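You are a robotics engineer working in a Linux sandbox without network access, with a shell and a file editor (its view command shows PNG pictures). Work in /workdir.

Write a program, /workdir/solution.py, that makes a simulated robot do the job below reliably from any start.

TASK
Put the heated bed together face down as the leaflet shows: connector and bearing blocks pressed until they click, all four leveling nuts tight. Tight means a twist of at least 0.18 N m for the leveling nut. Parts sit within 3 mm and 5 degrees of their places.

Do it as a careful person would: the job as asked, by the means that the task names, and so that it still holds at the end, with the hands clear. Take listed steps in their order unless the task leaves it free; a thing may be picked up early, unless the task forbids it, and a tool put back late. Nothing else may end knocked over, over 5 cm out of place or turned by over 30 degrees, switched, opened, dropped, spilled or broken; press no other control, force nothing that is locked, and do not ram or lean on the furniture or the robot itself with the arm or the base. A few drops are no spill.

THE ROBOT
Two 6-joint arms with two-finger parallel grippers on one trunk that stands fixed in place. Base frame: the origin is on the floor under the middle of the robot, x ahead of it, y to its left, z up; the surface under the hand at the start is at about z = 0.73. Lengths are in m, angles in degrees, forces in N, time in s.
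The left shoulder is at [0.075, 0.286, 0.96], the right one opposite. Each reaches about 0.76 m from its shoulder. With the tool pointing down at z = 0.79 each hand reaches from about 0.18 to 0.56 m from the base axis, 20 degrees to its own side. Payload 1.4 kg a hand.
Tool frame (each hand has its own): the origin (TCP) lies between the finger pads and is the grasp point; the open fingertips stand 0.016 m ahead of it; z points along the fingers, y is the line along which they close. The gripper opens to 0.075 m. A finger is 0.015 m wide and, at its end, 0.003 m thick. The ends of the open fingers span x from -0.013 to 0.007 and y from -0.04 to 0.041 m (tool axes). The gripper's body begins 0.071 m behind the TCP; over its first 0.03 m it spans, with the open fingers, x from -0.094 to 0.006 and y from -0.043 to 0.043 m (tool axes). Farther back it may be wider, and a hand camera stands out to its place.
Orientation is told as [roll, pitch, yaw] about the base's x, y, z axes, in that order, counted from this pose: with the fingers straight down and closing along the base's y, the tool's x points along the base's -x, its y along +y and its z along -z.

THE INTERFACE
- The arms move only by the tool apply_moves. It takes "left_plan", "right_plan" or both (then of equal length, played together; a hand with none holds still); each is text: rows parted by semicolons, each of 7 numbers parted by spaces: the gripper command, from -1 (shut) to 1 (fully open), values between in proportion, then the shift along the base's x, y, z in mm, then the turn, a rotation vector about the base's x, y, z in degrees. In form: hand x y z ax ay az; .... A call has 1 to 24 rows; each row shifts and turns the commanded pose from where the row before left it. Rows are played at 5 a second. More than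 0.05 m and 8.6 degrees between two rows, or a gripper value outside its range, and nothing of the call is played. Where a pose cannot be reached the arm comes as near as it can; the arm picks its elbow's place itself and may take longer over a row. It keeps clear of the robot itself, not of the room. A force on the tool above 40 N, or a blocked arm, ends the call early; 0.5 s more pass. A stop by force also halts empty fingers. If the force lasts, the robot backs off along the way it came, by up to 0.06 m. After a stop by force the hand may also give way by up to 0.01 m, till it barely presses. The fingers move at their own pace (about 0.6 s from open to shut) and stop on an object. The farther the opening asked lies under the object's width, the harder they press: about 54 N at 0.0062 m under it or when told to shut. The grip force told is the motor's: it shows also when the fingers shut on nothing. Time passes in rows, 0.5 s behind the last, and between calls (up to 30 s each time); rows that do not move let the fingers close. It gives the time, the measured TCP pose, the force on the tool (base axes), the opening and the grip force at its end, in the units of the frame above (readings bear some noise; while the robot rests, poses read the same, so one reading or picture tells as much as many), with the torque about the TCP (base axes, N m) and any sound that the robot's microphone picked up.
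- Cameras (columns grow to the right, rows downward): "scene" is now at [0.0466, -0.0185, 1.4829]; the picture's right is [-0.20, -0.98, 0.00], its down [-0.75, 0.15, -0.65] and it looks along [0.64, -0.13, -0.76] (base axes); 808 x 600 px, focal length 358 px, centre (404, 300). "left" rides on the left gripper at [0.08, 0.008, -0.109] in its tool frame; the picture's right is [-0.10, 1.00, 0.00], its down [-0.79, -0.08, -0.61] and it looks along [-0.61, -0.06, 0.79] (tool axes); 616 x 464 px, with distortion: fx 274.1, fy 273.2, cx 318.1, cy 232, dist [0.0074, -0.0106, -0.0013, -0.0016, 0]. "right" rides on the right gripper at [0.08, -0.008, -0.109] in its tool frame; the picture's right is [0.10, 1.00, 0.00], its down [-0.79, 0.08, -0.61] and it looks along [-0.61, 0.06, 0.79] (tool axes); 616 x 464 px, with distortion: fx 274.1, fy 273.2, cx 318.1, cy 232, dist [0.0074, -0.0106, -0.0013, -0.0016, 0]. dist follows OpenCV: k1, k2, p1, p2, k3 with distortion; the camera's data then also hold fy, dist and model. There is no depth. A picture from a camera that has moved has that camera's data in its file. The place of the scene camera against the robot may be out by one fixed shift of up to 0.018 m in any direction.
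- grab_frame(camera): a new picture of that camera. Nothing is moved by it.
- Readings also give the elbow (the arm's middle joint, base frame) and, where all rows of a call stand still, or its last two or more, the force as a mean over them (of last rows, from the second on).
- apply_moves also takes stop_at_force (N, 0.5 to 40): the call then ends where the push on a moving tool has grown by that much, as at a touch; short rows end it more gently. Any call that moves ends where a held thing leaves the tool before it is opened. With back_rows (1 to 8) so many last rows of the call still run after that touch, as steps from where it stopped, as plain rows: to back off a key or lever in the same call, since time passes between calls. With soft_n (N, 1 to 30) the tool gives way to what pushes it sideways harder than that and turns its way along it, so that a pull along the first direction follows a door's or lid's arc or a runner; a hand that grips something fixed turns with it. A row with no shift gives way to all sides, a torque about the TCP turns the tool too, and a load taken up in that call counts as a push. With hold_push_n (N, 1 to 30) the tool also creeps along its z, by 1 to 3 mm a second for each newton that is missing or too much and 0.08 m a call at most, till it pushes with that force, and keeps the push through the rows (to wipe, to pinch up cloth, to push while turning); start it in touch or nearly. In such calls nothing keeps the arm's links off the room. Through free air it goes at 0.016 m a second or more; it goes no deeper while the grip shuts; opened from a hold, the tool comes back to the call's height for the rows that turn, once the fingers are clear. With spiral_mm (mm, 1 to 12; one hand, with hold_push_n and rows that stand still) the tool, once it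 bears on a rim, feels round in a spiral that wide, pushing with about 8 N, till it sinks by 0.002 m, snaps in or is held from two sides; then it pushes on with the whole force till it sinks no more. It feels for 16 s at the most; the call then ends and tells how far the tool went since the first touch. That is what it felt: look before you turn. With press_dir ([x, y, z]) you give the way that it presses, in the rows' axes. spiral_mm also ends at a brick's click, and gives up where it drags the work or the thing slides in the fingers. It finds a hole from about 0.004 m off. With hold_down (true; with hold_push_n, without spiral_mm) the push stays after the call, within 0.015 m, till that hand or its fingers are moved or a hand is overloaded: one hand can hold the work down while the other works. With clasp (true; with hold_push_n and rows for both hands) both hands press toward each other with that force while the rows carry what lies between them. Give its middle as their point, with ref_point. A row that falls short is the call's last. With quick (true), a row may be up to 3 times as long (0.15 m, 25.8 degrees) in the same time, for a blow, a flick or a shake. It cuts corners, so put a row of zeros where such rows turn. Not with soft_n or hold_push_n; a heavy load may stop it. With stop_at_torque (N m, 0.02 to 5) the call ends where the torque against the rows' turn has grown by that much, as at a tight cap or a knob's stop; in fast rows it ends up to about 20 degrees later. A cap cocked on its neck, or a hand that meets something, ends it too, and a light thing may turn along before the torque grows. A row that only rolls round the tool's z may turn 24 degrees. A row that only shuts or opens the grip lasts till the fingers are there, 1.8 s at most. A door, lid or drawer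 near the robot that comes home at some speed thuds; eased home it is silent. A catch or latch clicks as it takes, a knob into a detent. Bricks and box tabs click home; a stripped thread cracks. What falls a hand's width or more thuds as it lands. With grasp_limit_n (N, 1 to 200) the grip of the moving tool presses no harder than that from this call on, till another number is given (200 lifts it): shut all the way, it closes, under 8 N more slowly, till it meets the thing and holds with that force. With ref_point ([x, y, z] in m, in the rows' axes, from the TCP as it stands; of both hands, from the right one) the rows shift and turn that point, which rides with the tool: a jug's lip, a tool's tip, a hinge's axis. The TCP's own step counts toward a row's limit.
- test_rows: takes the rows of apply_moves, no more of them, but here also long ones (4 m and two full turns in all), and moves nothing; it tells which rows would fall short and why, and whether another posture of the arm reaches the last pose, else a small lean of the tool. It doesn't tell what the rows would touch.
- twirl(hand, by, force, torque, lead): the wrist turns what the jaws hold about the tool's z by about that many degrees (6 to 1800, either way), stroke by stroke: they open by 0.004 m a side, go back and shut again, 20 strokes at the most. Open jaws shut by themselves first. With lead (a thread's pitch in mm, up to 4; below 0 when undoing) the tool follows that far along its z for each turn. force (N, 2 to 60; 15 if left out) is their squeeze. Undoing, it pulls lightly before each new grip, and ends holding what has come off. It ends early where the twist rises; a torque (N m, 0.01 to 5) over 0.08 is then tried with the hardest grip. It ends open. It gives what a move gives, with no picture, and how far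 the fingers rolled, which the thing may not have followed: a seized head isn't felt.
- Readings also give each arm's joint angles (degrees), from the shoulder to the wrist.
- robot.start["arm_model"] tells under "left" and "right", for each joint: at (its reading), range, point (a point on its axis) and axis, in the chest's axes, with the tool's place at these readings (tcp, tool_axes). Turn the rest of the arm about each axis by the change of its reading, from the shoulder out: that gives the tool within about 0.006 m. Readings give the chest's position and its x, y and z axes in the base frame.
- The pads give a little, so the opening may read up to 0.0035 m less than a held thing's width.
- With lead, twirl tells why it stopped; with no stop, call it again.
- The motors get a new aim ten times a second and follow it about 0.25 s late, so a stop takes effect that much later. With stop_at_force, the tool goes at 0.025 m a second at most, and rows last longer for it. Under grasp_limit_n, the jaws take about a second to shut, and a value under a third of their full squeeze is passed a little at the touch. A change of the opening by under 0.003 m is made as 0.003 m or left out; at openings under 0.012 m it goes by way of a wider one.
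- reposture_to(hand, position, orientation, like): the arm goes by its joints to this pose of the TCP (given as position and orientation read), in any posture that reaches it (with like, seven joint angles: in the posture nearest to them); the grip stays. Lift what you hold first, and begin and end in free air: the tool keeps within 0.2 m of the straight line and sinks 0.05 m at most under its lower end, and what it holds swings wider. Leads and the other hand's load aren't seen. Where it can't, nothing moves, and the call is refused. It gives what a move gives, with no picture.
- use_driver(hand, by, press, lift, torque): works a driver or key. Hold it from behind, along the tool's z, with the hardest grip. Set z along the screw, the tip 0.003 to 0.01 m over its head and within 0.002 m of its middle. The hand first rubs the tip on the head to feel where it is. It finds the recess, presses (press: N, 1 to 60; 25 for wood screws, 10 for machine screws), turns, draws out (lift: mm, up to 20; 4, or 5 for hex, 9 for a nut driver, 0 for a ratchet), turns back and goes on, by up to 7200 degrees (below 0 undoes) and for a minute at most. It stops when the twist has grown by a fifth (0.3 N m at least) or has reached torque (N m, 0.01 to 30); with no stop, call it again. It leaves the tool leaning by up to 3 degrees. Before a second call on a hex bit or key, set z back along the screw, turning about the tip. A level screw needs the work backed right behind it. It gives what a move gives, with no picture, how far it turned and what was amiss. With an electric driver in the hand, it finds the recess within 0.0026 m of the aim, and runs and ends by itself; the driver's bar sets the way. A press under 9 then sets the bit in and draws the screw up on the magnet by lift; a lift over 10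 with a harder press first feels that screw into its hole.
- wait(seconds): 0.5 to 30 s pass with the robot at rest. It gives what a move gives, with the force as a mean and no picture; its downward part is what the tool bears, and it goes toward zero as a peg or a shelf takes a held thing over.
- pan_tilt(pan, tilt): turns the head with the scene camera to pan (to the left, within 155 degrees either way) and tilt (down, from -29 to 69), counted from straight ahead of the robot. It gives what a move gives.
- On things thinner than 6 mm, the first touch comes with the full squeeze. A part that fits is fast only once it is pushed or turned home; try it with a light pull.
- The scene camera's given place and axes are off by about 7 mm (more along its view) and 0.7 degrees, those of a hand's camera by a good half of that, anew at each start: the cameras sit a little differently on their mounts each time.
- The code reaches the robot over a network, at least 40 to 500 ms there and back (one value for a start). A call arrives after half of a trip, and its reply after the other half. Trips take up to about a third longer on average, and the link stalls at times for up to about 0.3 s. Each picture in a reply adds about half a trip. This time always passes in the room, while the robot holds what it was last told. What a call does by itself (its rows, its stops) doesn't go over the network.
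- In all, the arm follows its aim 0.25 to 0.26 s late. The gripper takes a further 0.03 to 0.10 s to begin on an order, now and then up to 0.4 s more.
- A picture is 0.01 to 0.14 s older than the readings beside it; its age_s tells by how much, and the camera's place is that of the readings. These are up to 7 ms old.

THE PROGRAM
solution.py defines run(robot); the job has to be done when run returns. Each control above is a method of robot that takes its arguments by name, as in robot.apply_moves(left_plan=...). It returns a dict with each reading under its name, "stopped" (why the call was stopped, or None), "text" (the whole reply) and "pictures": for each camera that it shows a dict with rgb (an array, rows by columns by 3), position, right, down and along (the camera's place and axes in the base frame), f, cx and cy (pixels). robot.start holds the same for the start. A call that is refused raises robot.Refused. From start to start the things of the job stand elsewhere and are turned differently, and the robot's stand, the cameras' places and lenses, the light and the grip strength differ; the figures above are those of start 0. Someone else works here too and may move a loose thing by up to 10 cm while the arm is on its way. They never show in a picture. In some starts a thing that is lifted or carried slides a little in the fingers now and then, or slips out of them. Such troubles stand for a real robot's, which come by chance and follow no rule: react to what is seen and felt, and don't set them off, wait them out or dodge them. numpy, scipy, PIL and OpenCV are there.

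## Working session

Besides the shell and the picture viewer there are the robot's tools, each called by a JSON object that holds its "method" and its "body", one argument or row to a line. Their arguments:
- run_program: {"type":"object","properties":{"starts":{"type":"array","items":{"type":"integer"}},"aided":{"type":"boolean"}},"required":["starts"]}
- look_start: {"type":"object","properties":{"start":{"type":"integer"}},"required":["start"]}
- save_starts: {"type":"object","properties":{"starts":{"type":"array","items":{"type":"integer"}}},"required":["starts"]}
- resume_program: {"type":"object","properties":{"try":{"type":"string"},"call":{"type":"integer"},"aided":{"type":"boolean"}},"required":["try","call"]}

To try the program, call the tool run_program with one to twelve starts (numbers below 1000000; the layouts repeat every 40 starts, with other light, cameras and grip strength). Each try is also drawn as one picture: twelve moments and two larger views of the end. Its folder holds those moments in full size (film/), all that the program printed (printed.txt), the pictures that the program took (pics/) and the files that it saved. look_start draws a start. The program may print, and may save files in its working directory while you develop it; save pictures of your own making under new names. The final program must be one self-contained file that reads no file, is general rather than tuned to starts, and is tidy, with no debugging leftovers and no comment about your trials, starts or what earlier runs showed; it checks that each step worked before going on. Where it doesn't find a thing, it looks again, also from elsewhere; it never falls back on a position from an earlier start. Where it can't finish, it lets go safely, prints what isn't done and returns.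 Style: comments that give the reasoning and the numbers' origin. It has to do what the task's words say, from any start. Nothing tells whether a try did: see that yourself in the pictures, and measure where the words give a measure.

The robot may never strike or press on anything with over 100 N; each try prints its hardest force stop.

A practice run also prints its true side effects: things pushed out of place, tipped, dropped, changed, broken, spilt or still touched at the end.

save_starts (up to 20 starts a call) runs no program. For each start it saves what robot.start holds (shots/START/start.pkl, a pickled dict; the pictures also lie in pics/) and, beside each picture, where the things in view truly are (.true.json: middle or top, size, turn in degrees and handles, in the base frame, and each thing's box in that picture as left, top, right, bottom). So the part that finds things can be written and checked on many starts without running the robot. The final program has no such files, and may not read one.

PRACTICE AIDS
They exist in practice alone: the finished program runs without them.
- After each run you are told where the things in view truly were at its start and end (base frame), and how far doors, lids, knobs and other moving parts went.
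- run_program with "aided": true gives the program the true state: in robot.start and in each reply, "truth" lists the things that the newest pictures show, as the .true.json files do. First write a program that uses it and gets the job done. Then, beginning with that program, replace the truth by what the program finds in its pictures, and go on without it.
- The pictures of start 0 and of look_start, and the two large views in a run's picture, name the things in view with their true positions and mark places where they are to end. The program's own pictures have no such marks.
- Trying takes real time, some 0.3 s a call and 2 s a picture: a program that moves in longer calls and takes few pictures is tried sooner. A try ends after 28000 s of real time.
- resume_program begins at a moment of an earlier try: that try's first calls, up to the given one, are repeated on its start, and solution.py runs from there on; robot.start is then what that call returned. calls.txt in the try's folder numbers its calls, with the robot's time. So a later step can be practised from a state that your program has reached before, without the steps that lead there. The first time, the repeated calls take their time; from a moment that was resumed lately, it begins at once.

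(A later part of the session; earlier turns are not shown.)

```bash
cd /workdir && cat src/60_cell.py src/65_survey.py
```

```text
# ---------------------------------------------------------------------------
# The work place: what is where, and looking.
# ---------------------------------------------------------------------------

class Cell:
    def __init__(self, robot):
        self.robot = robot
        self.sounds = []     # all snaps and pops so far
        self.arms = {side: Arm(robot, side, self.sounds) for side in SIDES}
        self.gauge = self.board = self.working = None
        self.calibrated = False
        self.hold = None     # the part in a hand
        self.loose = []      # the parts that lie about
        self.doubtful = []   # those of them that have to be looked at anew
        self.mounted = []    # the parts that are in place, with their poses on the plate
        self.begun = set()   # the numbers of the steps for which a part has been brought to the plate
        self.fixtures = []   # (shape, pose) of what else is in the way
        self.mishaps = []    # (arm, its tool's pose) at which something has gone wrong

    @property
    def plate(self):
        return self.gauge.plate

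    def assembly(self, but=None):
        return [(PLATE, self.plate)] + [(p.kind.shape, self.plate @ p.pose) for p in self.mounted if p is not but]

    def furniture(self):
        return [(BOARD, self.board), (LEAFLET, self.board)] + self.fixtures

    def things(self, but=None):
        """(shape, pose) of all that is on the table."""
        loose = [(part.kind.shape, part.pose) for part in self.loose if part is not but]
        return self.furniture() + self.assembly() + loose

    def nearer_arm(self, point):
        return self.arms["left" if point[1] > 0 else "right"]

    def use(self, arm):
        park(self.arms[SIDES[1 - SIDES.index(arm.side)]])
        self.working = arm
        return arm

    def grab(self, camera):
        reply = self.robot.grab_frame(camera=camera)
        self.sounds += heard(reply)
        return View(reply["pictures"][camera])

    def scene(self):
        for arm in self.arms.values():
            park(arm)
        return self.grab("scene")

    def snap(self, arm):
        """A hand camera's picture, posed by the arm's model, with the hand's own outline marked."""
        view = self.grab(arm.side)
        view.arm, view.state, view.opening = arm, arm.state(), arm.opening
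        self.mark_hand(view)
        return view

    def mark_hand(self, view):
        view.pose = view.arm.camera(view.state)
        view.hand = inverse(view.pose) @ view.arm.tool(view.state)
        view.free[3:-3, 3:-3] = 1
        for side in (1, -1):
            view.cover(apply(view.tool, finger(view.opening, side) * MM), 3 if view.arm.calibrated else 14)
        view.cover(apply(view.tool, np.array(list(itertools.product((-94, 8), (-45, 45), (-58, -75)))) * MM), 6)

    def spot_plate(self):
        """The plate's rough pose from the scene camera, which looks other ways if the plate does not show."""
        for pan, tilt in ((0, 60), (15, 50), (-15, 68)):
            self.robot.pan_tilt(pan=pan, tilt=tilt)
            view = self.scene()
            T, contrast = search_plate(view)
            if contrast > 0.35:
                if self.board is None:
                    self.note_board([view])
                return T @ pose(rot_z(socket_side(view, T).argmax() * np.pi / 2))
        raise Trouble("the bed plate is not to be seen")

    def note_board(self, views):
        self.board = find_board(views)
        for arm in self.arms.values():
            arm.obstacles = [(ARM_STAND, np.eye(4)), (LEAFLET, inverse(self.board))]

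    def settle_socket(self, views):
        scores = sum(socket_side(view, self.plate) for view in views)
        self.gauge.plate = self.plate @ pose(rot_z(scores.argmax() * np.pi / 2))

    def gauge_poses(self, arm):
        """Joints from which the plate is in view, drawn so that they differ as much as working poses do."""
        random, centre, out = np.random.default_rng(1), self.plate[:3, 3], []
        camera = View(self.robot.start["pictures"][arm.side])
        for _ in range(3000):
            turn, tilt, lean = rad(random.uniform((-80, -25, -25), (80, 35, 25)))
            place = np.r_[centre[:2] + random.uniform((-0.36, -0.33), (0.0, 0.33)), random.uniform(0.85, 0.95)]
            T = pose(tool_axes(bearing(arm, place) + turn, tilt, lean), place)
            camera.pose = T @ arm.mount
            pixel = camera.project(centre)
            if 130 < pixel[0] < 490 and 60 < pixel[1] < 215 and norm(camera.eye - centre) < 0.4:
                q, points = arm.solve(T, rad(3)), hand_points(T)
                if q is not None and points[:, 2].min() > SAFE_Z + 0.02 and not crowded(arm, points, 45 * MM):
                    out.append(q)
        return out

    def calibrate(self):
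        """Shows each camera the plate from nine poses, each as unlike the earlier ones as can be."""
        self.gauge, views = Gauge(self.arms, self.spot_plate()), []
        for arm in self.arms.values():
            poses, visited, good = np.array(self.gauge_poses(self.use(arm))), [], 0
            while good < 9:
                if len(visited) > 16 or not len(poses):
                    raise Trouble(f"the {arm.side} camera does not see the plate well enough")
                weights = (2, 1, 1, 1.5, 1.5, 0.7)  # for how far each joint ranges
                apart = [np.linalg.norm((poses - q) * weights, axis=1) for q in visited]
                worth = np.min(apart, axis=0) if visited else -np.linalg.norm(poses - poses.mean(0), axis=1) * 5
                visited.append(poses[(worth - 0.15 * np.abs(poses - arm.q).max(1)).argmax()])
                travel(arm, visited[-1])
                views.append(self.snap(arm))
                good += bool(self.gauge.update(arm, views[-1]))
            arm.calibrated = True
        # The first pictures were weighed about a poor guess, so all are gone through once more.
        self.gauge.forget()
        for view in views:
            self.mark_hand(view)
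            self.gauge.update(view.arm, view)
        for view in views:
            self.mark_hand(view)
        self.settle_socket(views)
        with contextlib.suppress(Trouble):  # else the board stays where the scene camera has seen it
            self.note_board(views)
        self.calibrated = True

    def look(self, arm, held=(), **options):
        """A picture from where the arm is; the plate, if in view, sets it and the arm's model right.
        held: (shape, pose) of what is in the hand."""
        view = self.snap(arm)
        covers = [(PLATE, pose(p=-2 * MM * UP))] + [(part.kind.shape, part.pose) for part in self.mounted]
        covers += [(shape, inverse(self.plate) @ T) for shape, T in held]
        carriage = next((part.pose for part in self.mounted if part.kind is CARRIAGE), None)
        view.on_plate = self.gauge.update(arm, view, covers, carriage, **options)
        return view

    def look_at(self, arm, point, earlier=(), distance=0.0):
        """A picture of the point from a side that the earlier pictures did not take: a close one, or from that
        distance one of all around it."""
        screens = [(shape, inverse(T)) for shape, T in self.assembly()
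                   if shape.distance(apply(inverse(T), [point]))[0] > 4 * MM]

        def cost(option):
            q, eye = option[0], option[1][:3, 3]
            apart = min([angle_between(eye - point, view.eye - point) for view in earlier] + [rad(50)])
            hidden = any(shape.hides(apply(T, [point]), apply(T, eye), 3 * MM)[0] for shape, T in screens)
            slant = abs(angle_between(eye - point, UP) - rad(20 if distance else 35))
            return norm(eye - point) + 0.1 * slant - 0.3 * apart + 0.03 * norm(q - arm.q) + 0.3 * hidden

        for aside in rad([22, 8] if distance else [8, 28]):
            options = viewpoints(arm, point, aside, distance)
            if options:
                travel(self.use(arm), min(options, key=cost)[0])
                return self.look(arm)
        raise Trouble(f"the {arm.side} camera cannot be brought near {point.round(2)}")

    def check_plate(self):
        """Makes sure where the plate lies, even if it has been moved far."""
        for shift, turn in ((3, 3), (12, 8), (12, 3)):
            anew = (shift, turn) == (12, 3)
            if anew:
                T = self.spot_plate()
                quarters = round((heading(self.plate) - heading(T)) / (np.pi / 2))
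                self.gauge.plate = T @ pose(rot_z(quarters * np.pi / 2))
            self.gauge.loosen(shift * MM, rad(turn))
            views, centre = [], self.plate[:3, 3]
            for _ in range(2):
                views.append(self.look_at(self.nearer_arm(centre), centre, views, 0.26))
            if all(view.on_plate for view in views):
                if anew and not self.mounted:
                    self.settle_socket(views)
                return
        raise Trouble("the bed plate is not to be made out")


# ---------------------------------------------------------------------------
# Keeping track of the loose parts, which may also be dropped or moved by others.
# ---------------------------------------------------------------------------

FITS = 0.38  # a part's edges match with 0.5 to 1, anything else with under 0.2


def missing(cell, kind):
    return kind.count - sum(part.kind is kind for part in cell.loose + cell.mounted)


def known_parts(cell):
    return cell.loose + [Part(part.kind, cell.plate @ part.pose) for part in cell.mounted]


def examine(cell, kind, point, thorough=False):
    """Looks closely at the point from two sides. If that leaves a doubt, or with thorough shows nothing, also from
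    a third. A part of this kind that is there is entered among the loose ones and returned."""
    arm = cell.nearer_arm(point)
    blockers = [(shape, T) for shape, T in cell.assembly() if norm(T[:3, 3] - point) < shape.radius + 0.06]
    views = [cell.look_at(arm, point)]
    for last in (False, True):
        views.append(cell.look_at(arm, point, views))
        T, score = fit_part(kind, views, cell.board, point, blockers, last)
        part = Part(kind, T)
        P('examine', kind.name, last, score, point * 1e3, part.centre * 1e3, 'tilt', deg(angle_between(T[:3, 2], UP)), truth_gap(cell, part)); shot(views[-1], kind, T, f'ex {score:.2f}')  #D
        if any(p.kind is kind and norm(p.centre - part.centre) < 10 * MM for p in known_parts(cell)):
            return None
        if score > (FITS if last else FITS + 0.1):
            cell.loose.append(part)
            if kind is CARRIAGE and not cell.fixtures:
                cell.fixtures.append((RAILS, T))
            return part
        if score < 0.22 and not thorough:
            break
    return None


def overview(cell, attempt):
    """Three wide pictures of each half of the board and what lies round it; at each attempt from elsewhere."""
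    random, views = np.random.default_rng(attempt), []
    for out, arm in zip((-1, 1), cell.arms.values()):
        for x, y in ((0.08, -0.14), (0.31, -0.13), (0.2, 0.08)):
            point = apply(cell.board, np.r_[(out * x, y) + random.uniform(-0.06, 0.06, 2) * (attempt > 0), 0])
            point[0] = max(point[0], 0.28)
            if viewpoints(arm, point, rad(22), 0.3):
                views.append(cell.look_at(arm, point, distance=0.3))
    return views


def survey(cell, attempts=2):
    """Brings the list of loose parts up to date. Parts that still show where they were are taken as unmoved."""
    for attempt in range(len(cell.mishaps), len(cell.mishaps) + attempts):
        kinds = [kind for kind in KINDS if sum(part.kind is kind for part in cell.mounted) < kind.count]
        found = spots(overview(cell, attempt), cell.board, kinds) if kinds else {}
        for kind, candidates in found.items():
            places = [point for _, point in candidates]
            P('spots', kind.name, [(round(float(s), 2), *(p[:2] * 1e3).round().astype(int).tolist()) for s, p in candidates[:kind.count + 2]])  #D
            for part in [part for part in cell.loose if part.kind is kind]:
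                if part in cell.doubtful or all(norm((point - part.centre)[:2]) > 15 * MM for point in places):
                    cell.loose.remove(part)
                    places.insert(0, part.centre)
            misses = []
            for point in places:
                taken = [p for p in known_parts(cell) if norm((p.centre - point)[:2]) < (p.kind.spot or 0.02) + 5 * MM]
                if missing(cell, kind) and len(misses) < 4 and not taken:
                    if all(norm(point - other) > 10 * MM for other in misses):
                        if not examine(cell, kind, point, thorough=attempt > 0):
                            misses.append(point)
        cell.doubtful = []
        if not any(missing(cell, kind) for kind in KINDS):
            return
```

```bash
cd /workdir && cat src/70_grasps.py src/75_handling.py
```

```text
# ---------------------------------------------------------------------------
# Choosing how to hold a part. One grip has to suit both where it lies and where
# it goes; if none does, the part is set down in between, the other way up, turned,
# or where the other arm can take it.
# ---------------------------------------------------------------------------

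class Terrain:
    """What stands on the table, as maps with cells of 1 mm: for each height, how far it is to the nearest thing
    that reaches higher. Things count as solid right down, so where the hand has room it can also come and go
    straight from above. things: (shape, pose). bold: the hand keeps only a third of its usual distance."""

    CORNER, CELLS = np.array([0.05, -0.65]), (850, 1300)

    def __init__(self, things, bold=False):
        self.bold = bold
        solids = [apply(T, solid) for shape, T in [*things, (ARM_STAND, np.eye(4))] for solid in shape.solids]
        tops = np.array([max(round(2 * solid[:, 2].max() / MM) * MM / 2, TABLE_Z + MM) for solid in solids])
        self.levels, free = np.r_[TABLE_Z, np.unique(tops)], np.ones(self.CELLS, np.uint8)
        self.maps = np.zeros((len(self.levels) + 1, *self.CELLS), np.uint8)  # in half mm
        self.maps[-1] = 255
        for i in range(len(self.levels) - 1, 0, -1):
            for solid in itertools.compress(solids, tops == self.levels[i]):
                outline = ((solid[:, :2] - self.CORNER)[:, ::-1] / MM * 16).round().astype(np.int32, order="C")
                cv2.fillConvexPoly(free, cv2.convexHull(outline), 0, shift=4)
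            self.maps[i] = cv2.convertScaleAbs(cv2.distanceTransform(free, cv2.DIST_L2, 5), alpha=2)

    def distance(self, points):
        cells = np.clip(((points[..., :2] - self.CORNER) / MM).round(), 0, np.subtract(self.CELLS, 1)).astype(int)
        return self.maps[np.searchsorted(self.levels, points[..., 2]), cells[..., 0], cells[..., 1]] * (MM / 2)

    def room(self, tools, opening):
        """For an array of tool poses, by how much the hand could be off sideways without touching anything."""
        points, beside, below = gripper_points(round(opening / MM))
        beside, below, rooms = beside / (3 if self.bold else 1), below / (3 if self.bold else 1), []
        for T in np.array_split(np.asarray(tools), len(tools) // 1000 + 1):
            rooms.append((self.distance(apply_all(T, points) - below[:, None] * UP) - beside).min(1))
        return np.concatenate(rooms)

    def best_opening(self, T, width):
        """The opening that leaves the fingers most room inside and outside, and that room."""
        openings = np.minimum(width + np.array([4, 6, 8, 11, 14, 18, 23, 28]) * MM, FULL_OPENING)
        rooms = np.array([self.room([T], opening)[0] for opening in openings])
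        best = (rooms + 0.1 * openings).argmax()
        return openings[best], rooms[best]


class Grips:
    """All ways to pinch a kind of part, as arrays by pinch and by the tool's tilt about the closing line.
    tool: the tool's pose on the part. point, width: what is pinched. cost: less is firmer. firm: good for mounting.
    bold: also with the very tips and edges of the pads, which will do to get a part into the open."""

    TILTS = rad(np.arange(0, 360, 6))
    # How far the fingertips go past the point and how far beside it they are, in mm.
    FIRM, SLIGHT = [(2.5, 0), (4.5, 0), (7, 0), (10, 0)], [(1, 0), (1.5, -3.5), (1.5, 3.5), (4, -4), (4, 4)]

    def __init__(self, kind, bold):
        pinches = []
        for turn, width, points in kind.holds:
            skin, _, _ = gripper_points(round(width + 6))
            ways = itertools.product(points.items(), (0, 180) if kind.period else (0,), self.FIRM + self.SLIGHT * bold)
            for (point, cost), side, (past, aside) in ways:
                axes = [tool_axes(rad(turn + side), tilt) for tilt in self.TILTS]
                tools = np.array([pose(R, (point + R @ (aside, 0, past - 16)) * MM) for R in axes])
                clear = [kind.shape.distance(apply(T, skin)).min() > 2 * MM for T in tools]
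                costs = np.where(clear, cost + 4 / past + 0.5 * abs(aside), np.inf)
                pinches.append((tools, np.array(point) * MM, width * MM, costs, (past, aside) in self.FIRM))
        self.tool, self.point, self.width, self.cost, self.firm = map(np.array, zip(*pinches))


grips_for = functools.lru_cache(None)(Grips)


def twins(kind, T):
    """The poses in which the part looks the same as at T. For round parts, those with their y about level."""
    if not kind.period:
        T = T @ pose(rot_z(math.atan2(T[2, 1], T[2, 0])))
    poses = [T @ pose(rot_z(turn)) for turn in np.arange(0, 2 * np.pi - 1e-6, kind.period or rad(15))]
    if kind in (SHORT_SPACER, TALL_SPACER) and T[2, 2] < 0.9:
        poses += [P @ pose(rot_x(np.pi), 2 * kind.shape.centre) for P in poses]
    return [P for P in poses if kind.period or abs(P[2, 1]) < 0.25]


def posture_costs(arm, tools, bold=False):
    """For an array of tool poses: infinite unless the arm can be there and 35 mm above; else a cost that grows
    near the joints' limits, and as the wrist leaves its stiffest place, which is over the fingertips."""
    q = np.array([arm.joints(tools), arm.joints(shifted(tools, 35 * MM * UP))])
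    spare = np.nan_to_num(np.minimum(q - JOINT_LOW, JOINT_HIGH - q), nan=-1).min(0)
    slant = np.arccos(np.clip(-tools[:, 2, :3] @ unit(WRIST_TO_TCP), -1, 1))
    costs = (np.exp(-spare / rad(12)).sum(1) + (slant / rad(30)) ** 2 + (q[0, :, 4] / rad(45)) ** 2
             + (tools[:, 2, 1] / 0.2) ** 2)
    return np.where((spare > -0.6 * RESERVE * bold).all(1), costs, np.inf)


def stance_costs(cell, grips, poses, terrain, gaps=(4, 7, 11), weight=0.4):
    """What it costs to have the hand on the part at these poses, by arm, pose, pinch and tilt.
    gaps: between pad and part, in mm; the best counts. weight: how much the arm's posture matters."""
    poses = np.array(poses)
    costs = np.full((2, len(poses), *grips.cost.shape), np.inf, np.float32)
    for i, (tools, width) in enumerate(zip(grips.tool, grips.width)):
        # Beyond a tilt of 55 degrees the camera is in the table.
        upward = poses[:, 2, :3] @ tools[:, :3, 1:3]
        steep = (upward[..., 1] < -0.57) & (np.abs(upward[..., 0]) < 0.55)
        tilt, at = np.nonzero(steep & np.isfinite(grips.cost[i, :, None]))
        T = poses[at] @ tools[tilt]
        postures = np.array([posture_costs(arm, T, terrain.bold) * weight for arm in cell.arms.values()])
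        for arm, failed in cell.mishaps[-4:]:
            alike = (T[:, :3, :3] * failed[:3, :3]).sum((1, 2)) > 1 + 2 * math.cos(rad(20))
            postures[SIDES.index(arm.side)] += 2 * alike
        some = np.isfinite(postures).any(0)
        room = np.max([terrain.room(T[some], min(width + 2 * gap * MM, FULL_OPENING)) for gap in gaps], axis=0)
        tight = np.where(room > MM, 3 * np.exp((MM - room) / (1.5 * MM)) + 0.5 * np.exp(-room / (8 * MM)), np.inf)
        costs[:, at[some], i, tilt[some]] = postures[:, some] + tight
    return costs


def free_places(cell, kind, terrain):
    """Level places with room around them, spread over what the arms reach well. They are on the board or on
    the 9 cm of table before its middle, as the table ends or other things lie further off."""
    local = np.stack(np.meshgrid(np.arange(-0.34, 0.341, 0.01), np.arange(-0.24, 0.141, 0.01), 0), -1).reshape(-1, 3)
    points = apply(cell.board, local)
    points[:, 2] = ground(cell.board, points)
    room = terrain.distance(points + MM * UP) - kind.shape.radius
    usable = (np.abs((np.abs(local[:, :2]) - BOARD_HALF).max(1)) > kind.shape.radius + 8 * MM) & (room > 14 * MM)
    usable &= (local[:, 1] > -BOARD_HALF[1]) | (np.abs(local[:, 0]) < 0.22)
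    # The white connector is seen better on the board than on the white table.
    costs = np.where(usable, -2 * np.minimum(room, 0.05) + 0.02 * (kind is CONNECTOR) * (points[:, 2] < BOARD_Z), 9)
    wishes = [(0.33, 0)] + [(x, out * y) for x, y in ((0.36, 0.08), (0.34, 0.2), (0.45, 0.22), (0.42, 0.34))
                            for out in (1, -1)]
    best = {(costs + np.linalg.norm(points[:, :2] - wish, axis=1)).argmin() for wish in wishes}
    return [points[i] for i in sorted(best) if usable[i]]


def stations(cell, kind, terrain):
    """The poses in which a part can be set down; and for each the number of its station, which twins share."""
    poses, numbers = [], []
    for place, rest in itertools.product(free_places(cell, kind, terrain), kind.rests):
        for turn in headings(kind, rest, rad(30)):
            T = pose(rot_z(turn) @ rest)
            T = shifted(T, place - np.r_[apply(T, kind.shape.centre)[:2], lowest(kind, T)])
            number = len(poses)
            poses += twins(kind, T)
            numbers += [number] * (len(poses) - number)
    return np.array(poses), np.array(numbers)


class Carry:
    """One move of a part. start, goal: its poses. final: the goal is the one asked for, not a station."""

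    def __init__(self, arm, grips, pinch, tilt, start, goal, final, cost, bold):
        self.arm, self.start, self.goal, self.final, self.cost, self.bold = arm, start, goal, final, cost, bold
        self.tool, self.point, self.width = grips.tool[pinch, tilt], grips.point[pinch], grips.width[pinch]


# The hand can tilt by 48 degrees one way and 36 the other before it meets the table, not quite enough to stand
# a part up. So a part may be set down leaning by one or two steps of tilt, from which it drops onto its foot.
LEANS = {0: 0.0, 1: 0.6, -1: 0.6, 2: 1.8, -2: 1.8}
REGRIP_COST = 1.5


def next_carry(cell, part, goals=None, reserved=(), bold=False):
    """The first carry on the cheapest way to one of the goal poses, by way of three stations at most. Without
    goals, the part only has to get off the reserved things. bold: in taking it; that is tried if nothing else does."""
    kind, grips, starts = part.kind, grips_for(part.kind, bold), twins(part.kind, part.pose)
    takes = stance_costs(cell, grips, starts, Terrain(cell.things(), bold))
    terrain = Terrain(cell.things(part) + list(reserved))
    finals = stance_costs(cell, grips, goals, terrain, (2,), 1.0) if goals else np.full_like(takes, np.inf)
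    first, direct = takes.min(1) + grips.cost, np.where(grips.firm[:, None], finals.min(1), np.inf)
    onward = direct  # by arm and grip: the cost of all that follows once the part is held that way
    if np.isfinite(first).any() and not (first + direct).min() < (direct + grips.cost).min() + 2 * REGRIP_COST:
        poses, numbers = stations(cell, kind, terrain)
        if len(poses):
            stances = stance_costs(cell, grips, poses, terrain, (8,))
            puts = functools.reduce(np.minimum, (np.roll(stances, -lean, -1) + cost for lean, cost in LEANS.items()))
            puts += REGRIP_COST + 0.5 * (poses[:, 2, 2] < 0.99)[:, None, None]
            for _ in range(3):
                rest = np.full(len(poses), np.inf if goals else 0.0)
                np.minimum.at(rest, numbers, (stances + (grips.cost + onward)[:, None]).min((0, 2, 3)))
                via = puts + rest[numbers, None, None].astype(np.float32)
                onward = np.minimum(direct, via.min(1))
    a, pinch, tilt = best = np.unravel_index((first + onward).argmin(), first.shape)
    if not np.isfinite((first + onward)[best]):
        if not bold:
            return next_carry(cell, part, goals, reserved, True)
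        raise Trouble(f"no grip brings the {kind.name} to its place")
    final = bool(direct[best] <= onward[best])
    if final:
        goal = goals[finals[a, :, pinch, tilt].argmin()]
    else:
        at = via[a, :, pinch, tilt].argmin()
        lean = min(LEANS, key=lambda n: stances[a, at, pinch, (tilt + n) % len(Grips.TILTS)] + LEANS[n])
        goal = poses[at] @ grips.tool[pinch, (tilt + lean) % len(Grips.TILTS)] @ inverse(grips.tool[pinch, tilt])
        goal = shifted(goal, (lowest(kind, poses[at]) - lowest(kind, goal)) * UP)
    start = starts[takes[a, :, pinch, tilt].argmin()]
    return Carry(cell.arms[SIDES[a]], grips, pinch, tilt, start, goal, final, (first + onward)[best] + 5 * bold, bold)


def within_grasp(cell, part, things, bold=False):
    """Whether a hand could take the part if only these things stood about."""
    grips, terrain = grips_for(part.kind, bold), Terrain(things, bold)
    return np.isfinite(stance_costs(cell, grips, twins(part.kind, part.pose), terrain)).any()


# ---------------------------------------------------------------------------
# Taking and setting down. Squeezes are in N: a light one first, so that a part is
# centred rather than flipped; a firm one, in which parts do not slide; and the
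# hardest, for pressing.
# ---------------------------------------------------------------------------

LIGHT, FIRM, HARDEST = 10, 35, 200
TCP, TIPS = np.zeros(3), np.array([0, 0, 16 * MM])


def grips_it(arm, width):
    """The pads give by up to 3.5 mm; a part that sits askew reads a little wider."""
    return -5 * MM < arm.opening - width < 2.5 * MM


def hover_over(arm, terrain, T, opening, least):
    """Brings the open hand over T, at least that high and with 9 mm of room, which a glide's end needs."""
    heights = least + np.arange(0, 50, 4) * MM
    ways = [shifted(T, height * UP) for height in heights if arm.solve(shifted(T, height * UP), -RESERVE) is not None]
    if not ways:
        raise Trouble(f"the {arm.side} hand does not reach {T[:3, 3].round(2)}")
    travel(arm, arm.reach(ways[np.minimum(terrain.room(ways, opening), 9 * MM).argmax()]), exact=True)


def descend(arm, T, room):
    """Straight down to T. A glide may stray by some mm; with less room than that the way is made in pulses."""
    if room > 9 * MM:
        straight(arm, T, free=True)
    else:
        for height in np.arange(-arm.gap(T, TCP)[2], 3 * MM, -5 * MM):
            arm.aim(shifted(T, height * UP), TCP, (max(0.4 * room, MM), rad(3), rad(3)), (-2 * MM, 2 * MM), 4)
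    settle(arm, T)


def settle(arm, T):
    arm.aim(T, TCP, (1.2 * MM, rad(2.5), rad(2.5)), (-1.2 * MM, 0.9 * MM), 5)


def fit_held(sight, expected, point, fresh, swings):
    """The pose of a part that is pinched at that point of its own, and how well it fits. The pads leave it two
    ways to move: to slide between them, and to swing about the closing line. fresh: they have just shut on it.
    swings: from which to search the whole length of the pads."""
    closing, pinch = sight.view.tool[:3, 1], apply(expected, point)
    level = unit(np.cross(closing, UP))
    axes = np.array([level, closing, np.cross(level, closing)]).T  # level between the pads, across them, up
    doubt = functools.partial(spread, axes=axes, lever=apply(expected, sight.shape.centre) - pinch)
    if fresh:  # it still stands on the table
        starts = [shifted(expected, axes @ (a, b, 0) * MM) for a in np.arange(-3, 3.1, 0.75) for b in range(-2, 3)]
        start = max(starts, key=lambda T: sight.score(T) - 0.015 * norm((T - expected)[:3, 3]) / MM)
        return refine([sight], start, doubt((0.7, 1, 0.02), (0.1, 0.1, 0.4)), reaches=(3, 2, 1.5))
    # What lies behind the part draws its edges this way and that, so only a clear gain counts; for a swing, which
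    # a single picture tells least, a larger one.
    fits = [(sight.score(expected) + 0.09, expected, sight.score(expected))]
    starts = [(expected, 0.04, (0.05, 0.3, 0.4))]
    for swing in swings:
        swung = turned(expected, rot(closing * swing), pinch)
        slides = (shifted(swung, axes[:, 2] * slide) for slide in np.arange(-12, 6.1, 0.75) * MM)
        starts.append((max(slides, key=sight.score), 0, (0.1, 0.5, 1)))
    for (start, bonus, shift), turn in itertools.product(starts, (0.1, 2)):
        T, score = refine([sight], start, doubt(shift, (0.2, turn, 0.2)), reaches=(3, 2, 1.5))
        change = difference(T @ pose(p=point), expected @ pose(p=point))
        slide, swing = norm(change[:3]) / MM, deg(norm(change[3:]))
        fits.append((score + bonus - 0.007 * slide - 0.004 * swing - min(0.04 * swing, 0.1), T, score))
    return max(fits, key=lambda fit: fit[0])[1:]


class Hold:
    """A part in a hand. seen: its pose in the hand camera's axes, which no error of the arm's model touches."""

    def __init__(self, cell, part, carry):
        self.cell, self.part, self.carry, self.arm, self.kind = cell, part, carry, carry.arm, part.kind
        # The squeeze has turned the part square to the pads and centred it, more exactly than a picture tells.
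        T = inverse(self.arm.tool()) @ part.pose
        pinch, square = apply(T, carry.point), turn_onto(T[:3, :3] @ carry.tool[:3, 1], np.eye(3)[1])
        self.on_tool = shifted(turned(T, square, pinch), -pinch * (0, 1, 0))
        self.seen = inverse(self.arm.camera()) @ self.pose
        self.view = self.first_score = None
        self.earlier_sounds = len(cell.sounds)

    @property
    def snapped(self):
        """Whether the part has been heard to snap in, and not to pop out again."""
        return self.cell.sounds[self.earlier_sounds:][-1:] in (["snap"], ["click"])

    @property
    def pose(self):
        return self.arm.tool() @ self.on_tool

    @property
    def point(self):
        return self.on_tool[:3, 3]

    def tool_for(self, T):
        return T @ inverse(self.on_tool)

    def suits(self, tool, terrain):
        """Whether the hand reaches that pose and has room there."""
        return self.arm.solve(tool, -RESERVE) is not None and terrain.room([tool], self.carry.width)[0] > -MM

    def look(self, slid=False, **options):
        """Measures the part in the fingers, and the plate in the same picture. Gives the part's pose.
        slid: it may have slid or swung, being carried or pressed."""
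        if not grips_it(self.arm, self.carry.width):
            raise Trouble(f"the {self.kind.name} has slipped out of the fingers")
        fresh, swings = self.view is None, []
        view = self.view = self.cell.look(self.arm, [(self.kind.shape, self.pose)], **options)
        sight, expected = Sight(view, self.kind, self.cell.assembly()), view.pose @ self.seen
        if not fresh:  # chance edges can pass for a swung part, so that is tried only if it fits less well than it did
            kept = sight.score(expected) / self.first_score
            swings = rad(np.arange(-27, 28, 9)) if kept < 0.5 + 0.25 * slid else [0.0] * slid
        T, score = fit_held(sight, expected, self.carry.point, fresh, swings)
        self.first_score = self.first_score or max(score, FITS)
        shot(view, self.kind, T, f'{score:.2f} {view.on_plate}')  #D
        P('   look', score, view.on_plate, 'S' * options.get('strained', 0), 'moved', sighted(self, difference(T, expected)), len(swings), truth_gap(self.cell, Part(self.kind, T)))  #D
        if score < 0.15:
            raise Trouble(f"the {self.kind.name} does not sit in the fingers as it should")
        self.seen, self.part.pose = inverse(view.pose) @ T, T
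        if options.get("strained"):
            self.on_tool = self.on_tool @ inverse(expected) @ T
        else:
            self.on_tool = inverse(self.arm.tool()) @ T
        return T

    def misjudged(self, off, doubt):
        """A picture tells the part's distance from the camera only to some 1.5 mm. Touching something tells more:
        off is how far it was last seen from where it must be, doubt how well that is known in x, y and z (mm).
        Gives the slide along the line of sight that makes up for it."""
        ray, weights = unit(self.part.centre - self.view.eye), np.array(doubt, float) ** -2
        return ray * np.clip(-(ray * weights) @ off / ((ray * weights) @ ray + 1.5 ** -2), -4 * MM, 4 * MM)

    def correct(self, slide):
        self.part.pose = shifted(self.part.pose, slide)
        self.seen = inverse(self.view.pose) @ self.part.pose
        self.on_tool = shifted(self.on_tool, self.view.tool[:3, :3].T @ slide)
        P('   depth fix', slide * 1e3)  #D

    def loosen(self, place):
        """Opens the fingers a little for a moment, in which the part settles at that place on the plate."""
        self.arm.set_opening(self.carry.width + 3 * MM)
        self.arm.set_opening(0)
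        self.view = self.cell.look(self.arm, [(self.kind.shape, self.pose)], strained=True, at_plate=True)
        self.part.pose = self.cell.plate @ place
        self.seen, self.on_tool = (inverse(T) @ self.part.pose for T in (self.view.pose, self.view.tool))
        P('  loosened', self.arm.opening * 1e3, self.view.on_plate, truth_gap(self.cell, self.part))  #D

    def travel(self, tool):
        travel(self.arm, self.arm.reach(tool), apply(self.on_tool, self.kind.shape.corners), exact=True)

    def lift(self, height):
        """Straight up, or down, by that much."""
        if self.snapped:
            raise Trouble(f"the {self.kind.name} is fast, and would take the bed along")
        return straight(self.arm, shifted(self.arm.tool(), height * UP), 4 * MM)

    def let_go(self):
        """Opens as far as there is room, and leaves straight upwards. The part has to be entered where it is."""
        opening, _ = Terrain(self.cell.things()).best_opening(self.arm.tool(), self.carry.width)
        self.arm.set_opening(opening)
        self.cell.hold = None
        rise(self.arm, 35 * MM)


def take(cell, part, carry):
    """Picks the part up. It is measured once more from above, as it may have been moved, and from between the
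    fingers, where the camera's own place no longer matters."""
    arm, kind, part.pose = cell.use(carry.arm), part.kind, carry.start
    terrain = Terrain(cell.things(), carry.bold)
    opening, room = terrain.best_opening(part.pose @ carry.tool, carry.width)
    arm.set_opening(opening, LIGHT)
    cell.doubtful.append(part)
    tips = hand_points(part.pose @ carry.tool, opening)[:, 2].min()
    hover_over(arm, terrain, part.pose @ carry.tool, opening, highest(kind, part.pose) + 5 * MM - tips)
    for above in (True, False):
        view = cell.look(arm)
        doubt = spread((2, 2, 0.02), (0.02, 0.02, 3))  # a single picture tells nothing new of height and lean
        sights = [Sight(view, kind, cell.assembly())]
        starts = [part.pose, *likely_poses(sights, [part.pose[:3, :3]], part.centre, (9 if above else 5) * MM, 1)]
        (T, score), other = (refine(sights, start, doubt) for start in starts)
        T, score = other if other[1] > score + 0.05 else (T, score)
        P('  take', kind.name, score, mmdeg(difference(T, part.pose)), view.on_plate, 'open', opening * 1e3, 'room', room * 1e3, 'gap', mmdeg(arm.gap(T @ carry.tool, TCP)), truth_gap(cell, Part(kind, T))); shot(view, kind, T, f'take {score:.2f}')  #D
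        if above and score < 0.3:
            raise Trouble(f"the {kind.name} is no longer where it was")
        if score > 0.3:
            part.pose = T
        if above:
            descend(arm, part.pose @ carry.tool, room)
    settle(arm, part.pose @ carry.tool)
    arm.set_opening(0)
    arm.set_opening(0, FIRM)
    P('  shut', arm.opening * 1e3, carry.width * 1e3, arm.reading('grip_force'))  #D
    if not grips_it(arm, carry.width):
        arm.set_opening(opening)
        raise Trouble(f"the fingers did not get hold of the {kind.name}")
    cell.loose.remove(part)
    hold = cell.hold = Hold(cell, part, carry)
    hold.look()
    rise(arm, 25 * MM)
    return hold


def set_down(hold, goal):
    """Sets the part down at that pose, with the hand as it was planned, and makes sure how it came to lie."""
    cell, arm, kind = hold.cell, hold.arm, hold.kind
    planned, terrain = goal @ hold.carry.tool, Terrain(cell.things())
    hold.travel(shifted(planned, 20 * MM * UP))
    with contextlib.suppress(Trouble):  # however it sits, this is the way to put it right
        hold.look(slid=True)
    # If the part has swung in the fingers, the hand makes up for that as far as it has room.
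    swing = rotvec(hold.tool_for(goal)[:3, :3] @ planned[:3, :3].T)
    for share in (1, 0.6, 0.3, 0):
        tool = turned(planned, rot(share * swing), goal[:3, 3])
        tool = shifted(tool, (lowest(kind, goal) - lowest(kind, tool @ hold.on_tool)) * UP)
        if hold.suits(tool, terrain):
            break
    straight(arm, shifted(tool, 6 * MM * UP), 5 * MM)
    arm.aim(tool, hold.point, (3 * MM, rad(2), rad(8)), (1.5 * MM, 6 * MM), 4)
    arm.lower(3 * MM - arm.gap(tool, hold.point)[2], hold.point)
    P('  set', mmdeg(difference(hold.pose, goal)))  #D
    hold.part.pose = hold.pose
    cell.loose.append(hold.part)
    cell.doubtful.append(hold.part)
    hold.let_go()
    cell.loose.remove(hold.part)
    part = examine(cell, kind, hold.part.centre, thorough=True)
    if part is None:
        raise Trouble(f"the {kind.name} is not where it was set down")
    return part
```

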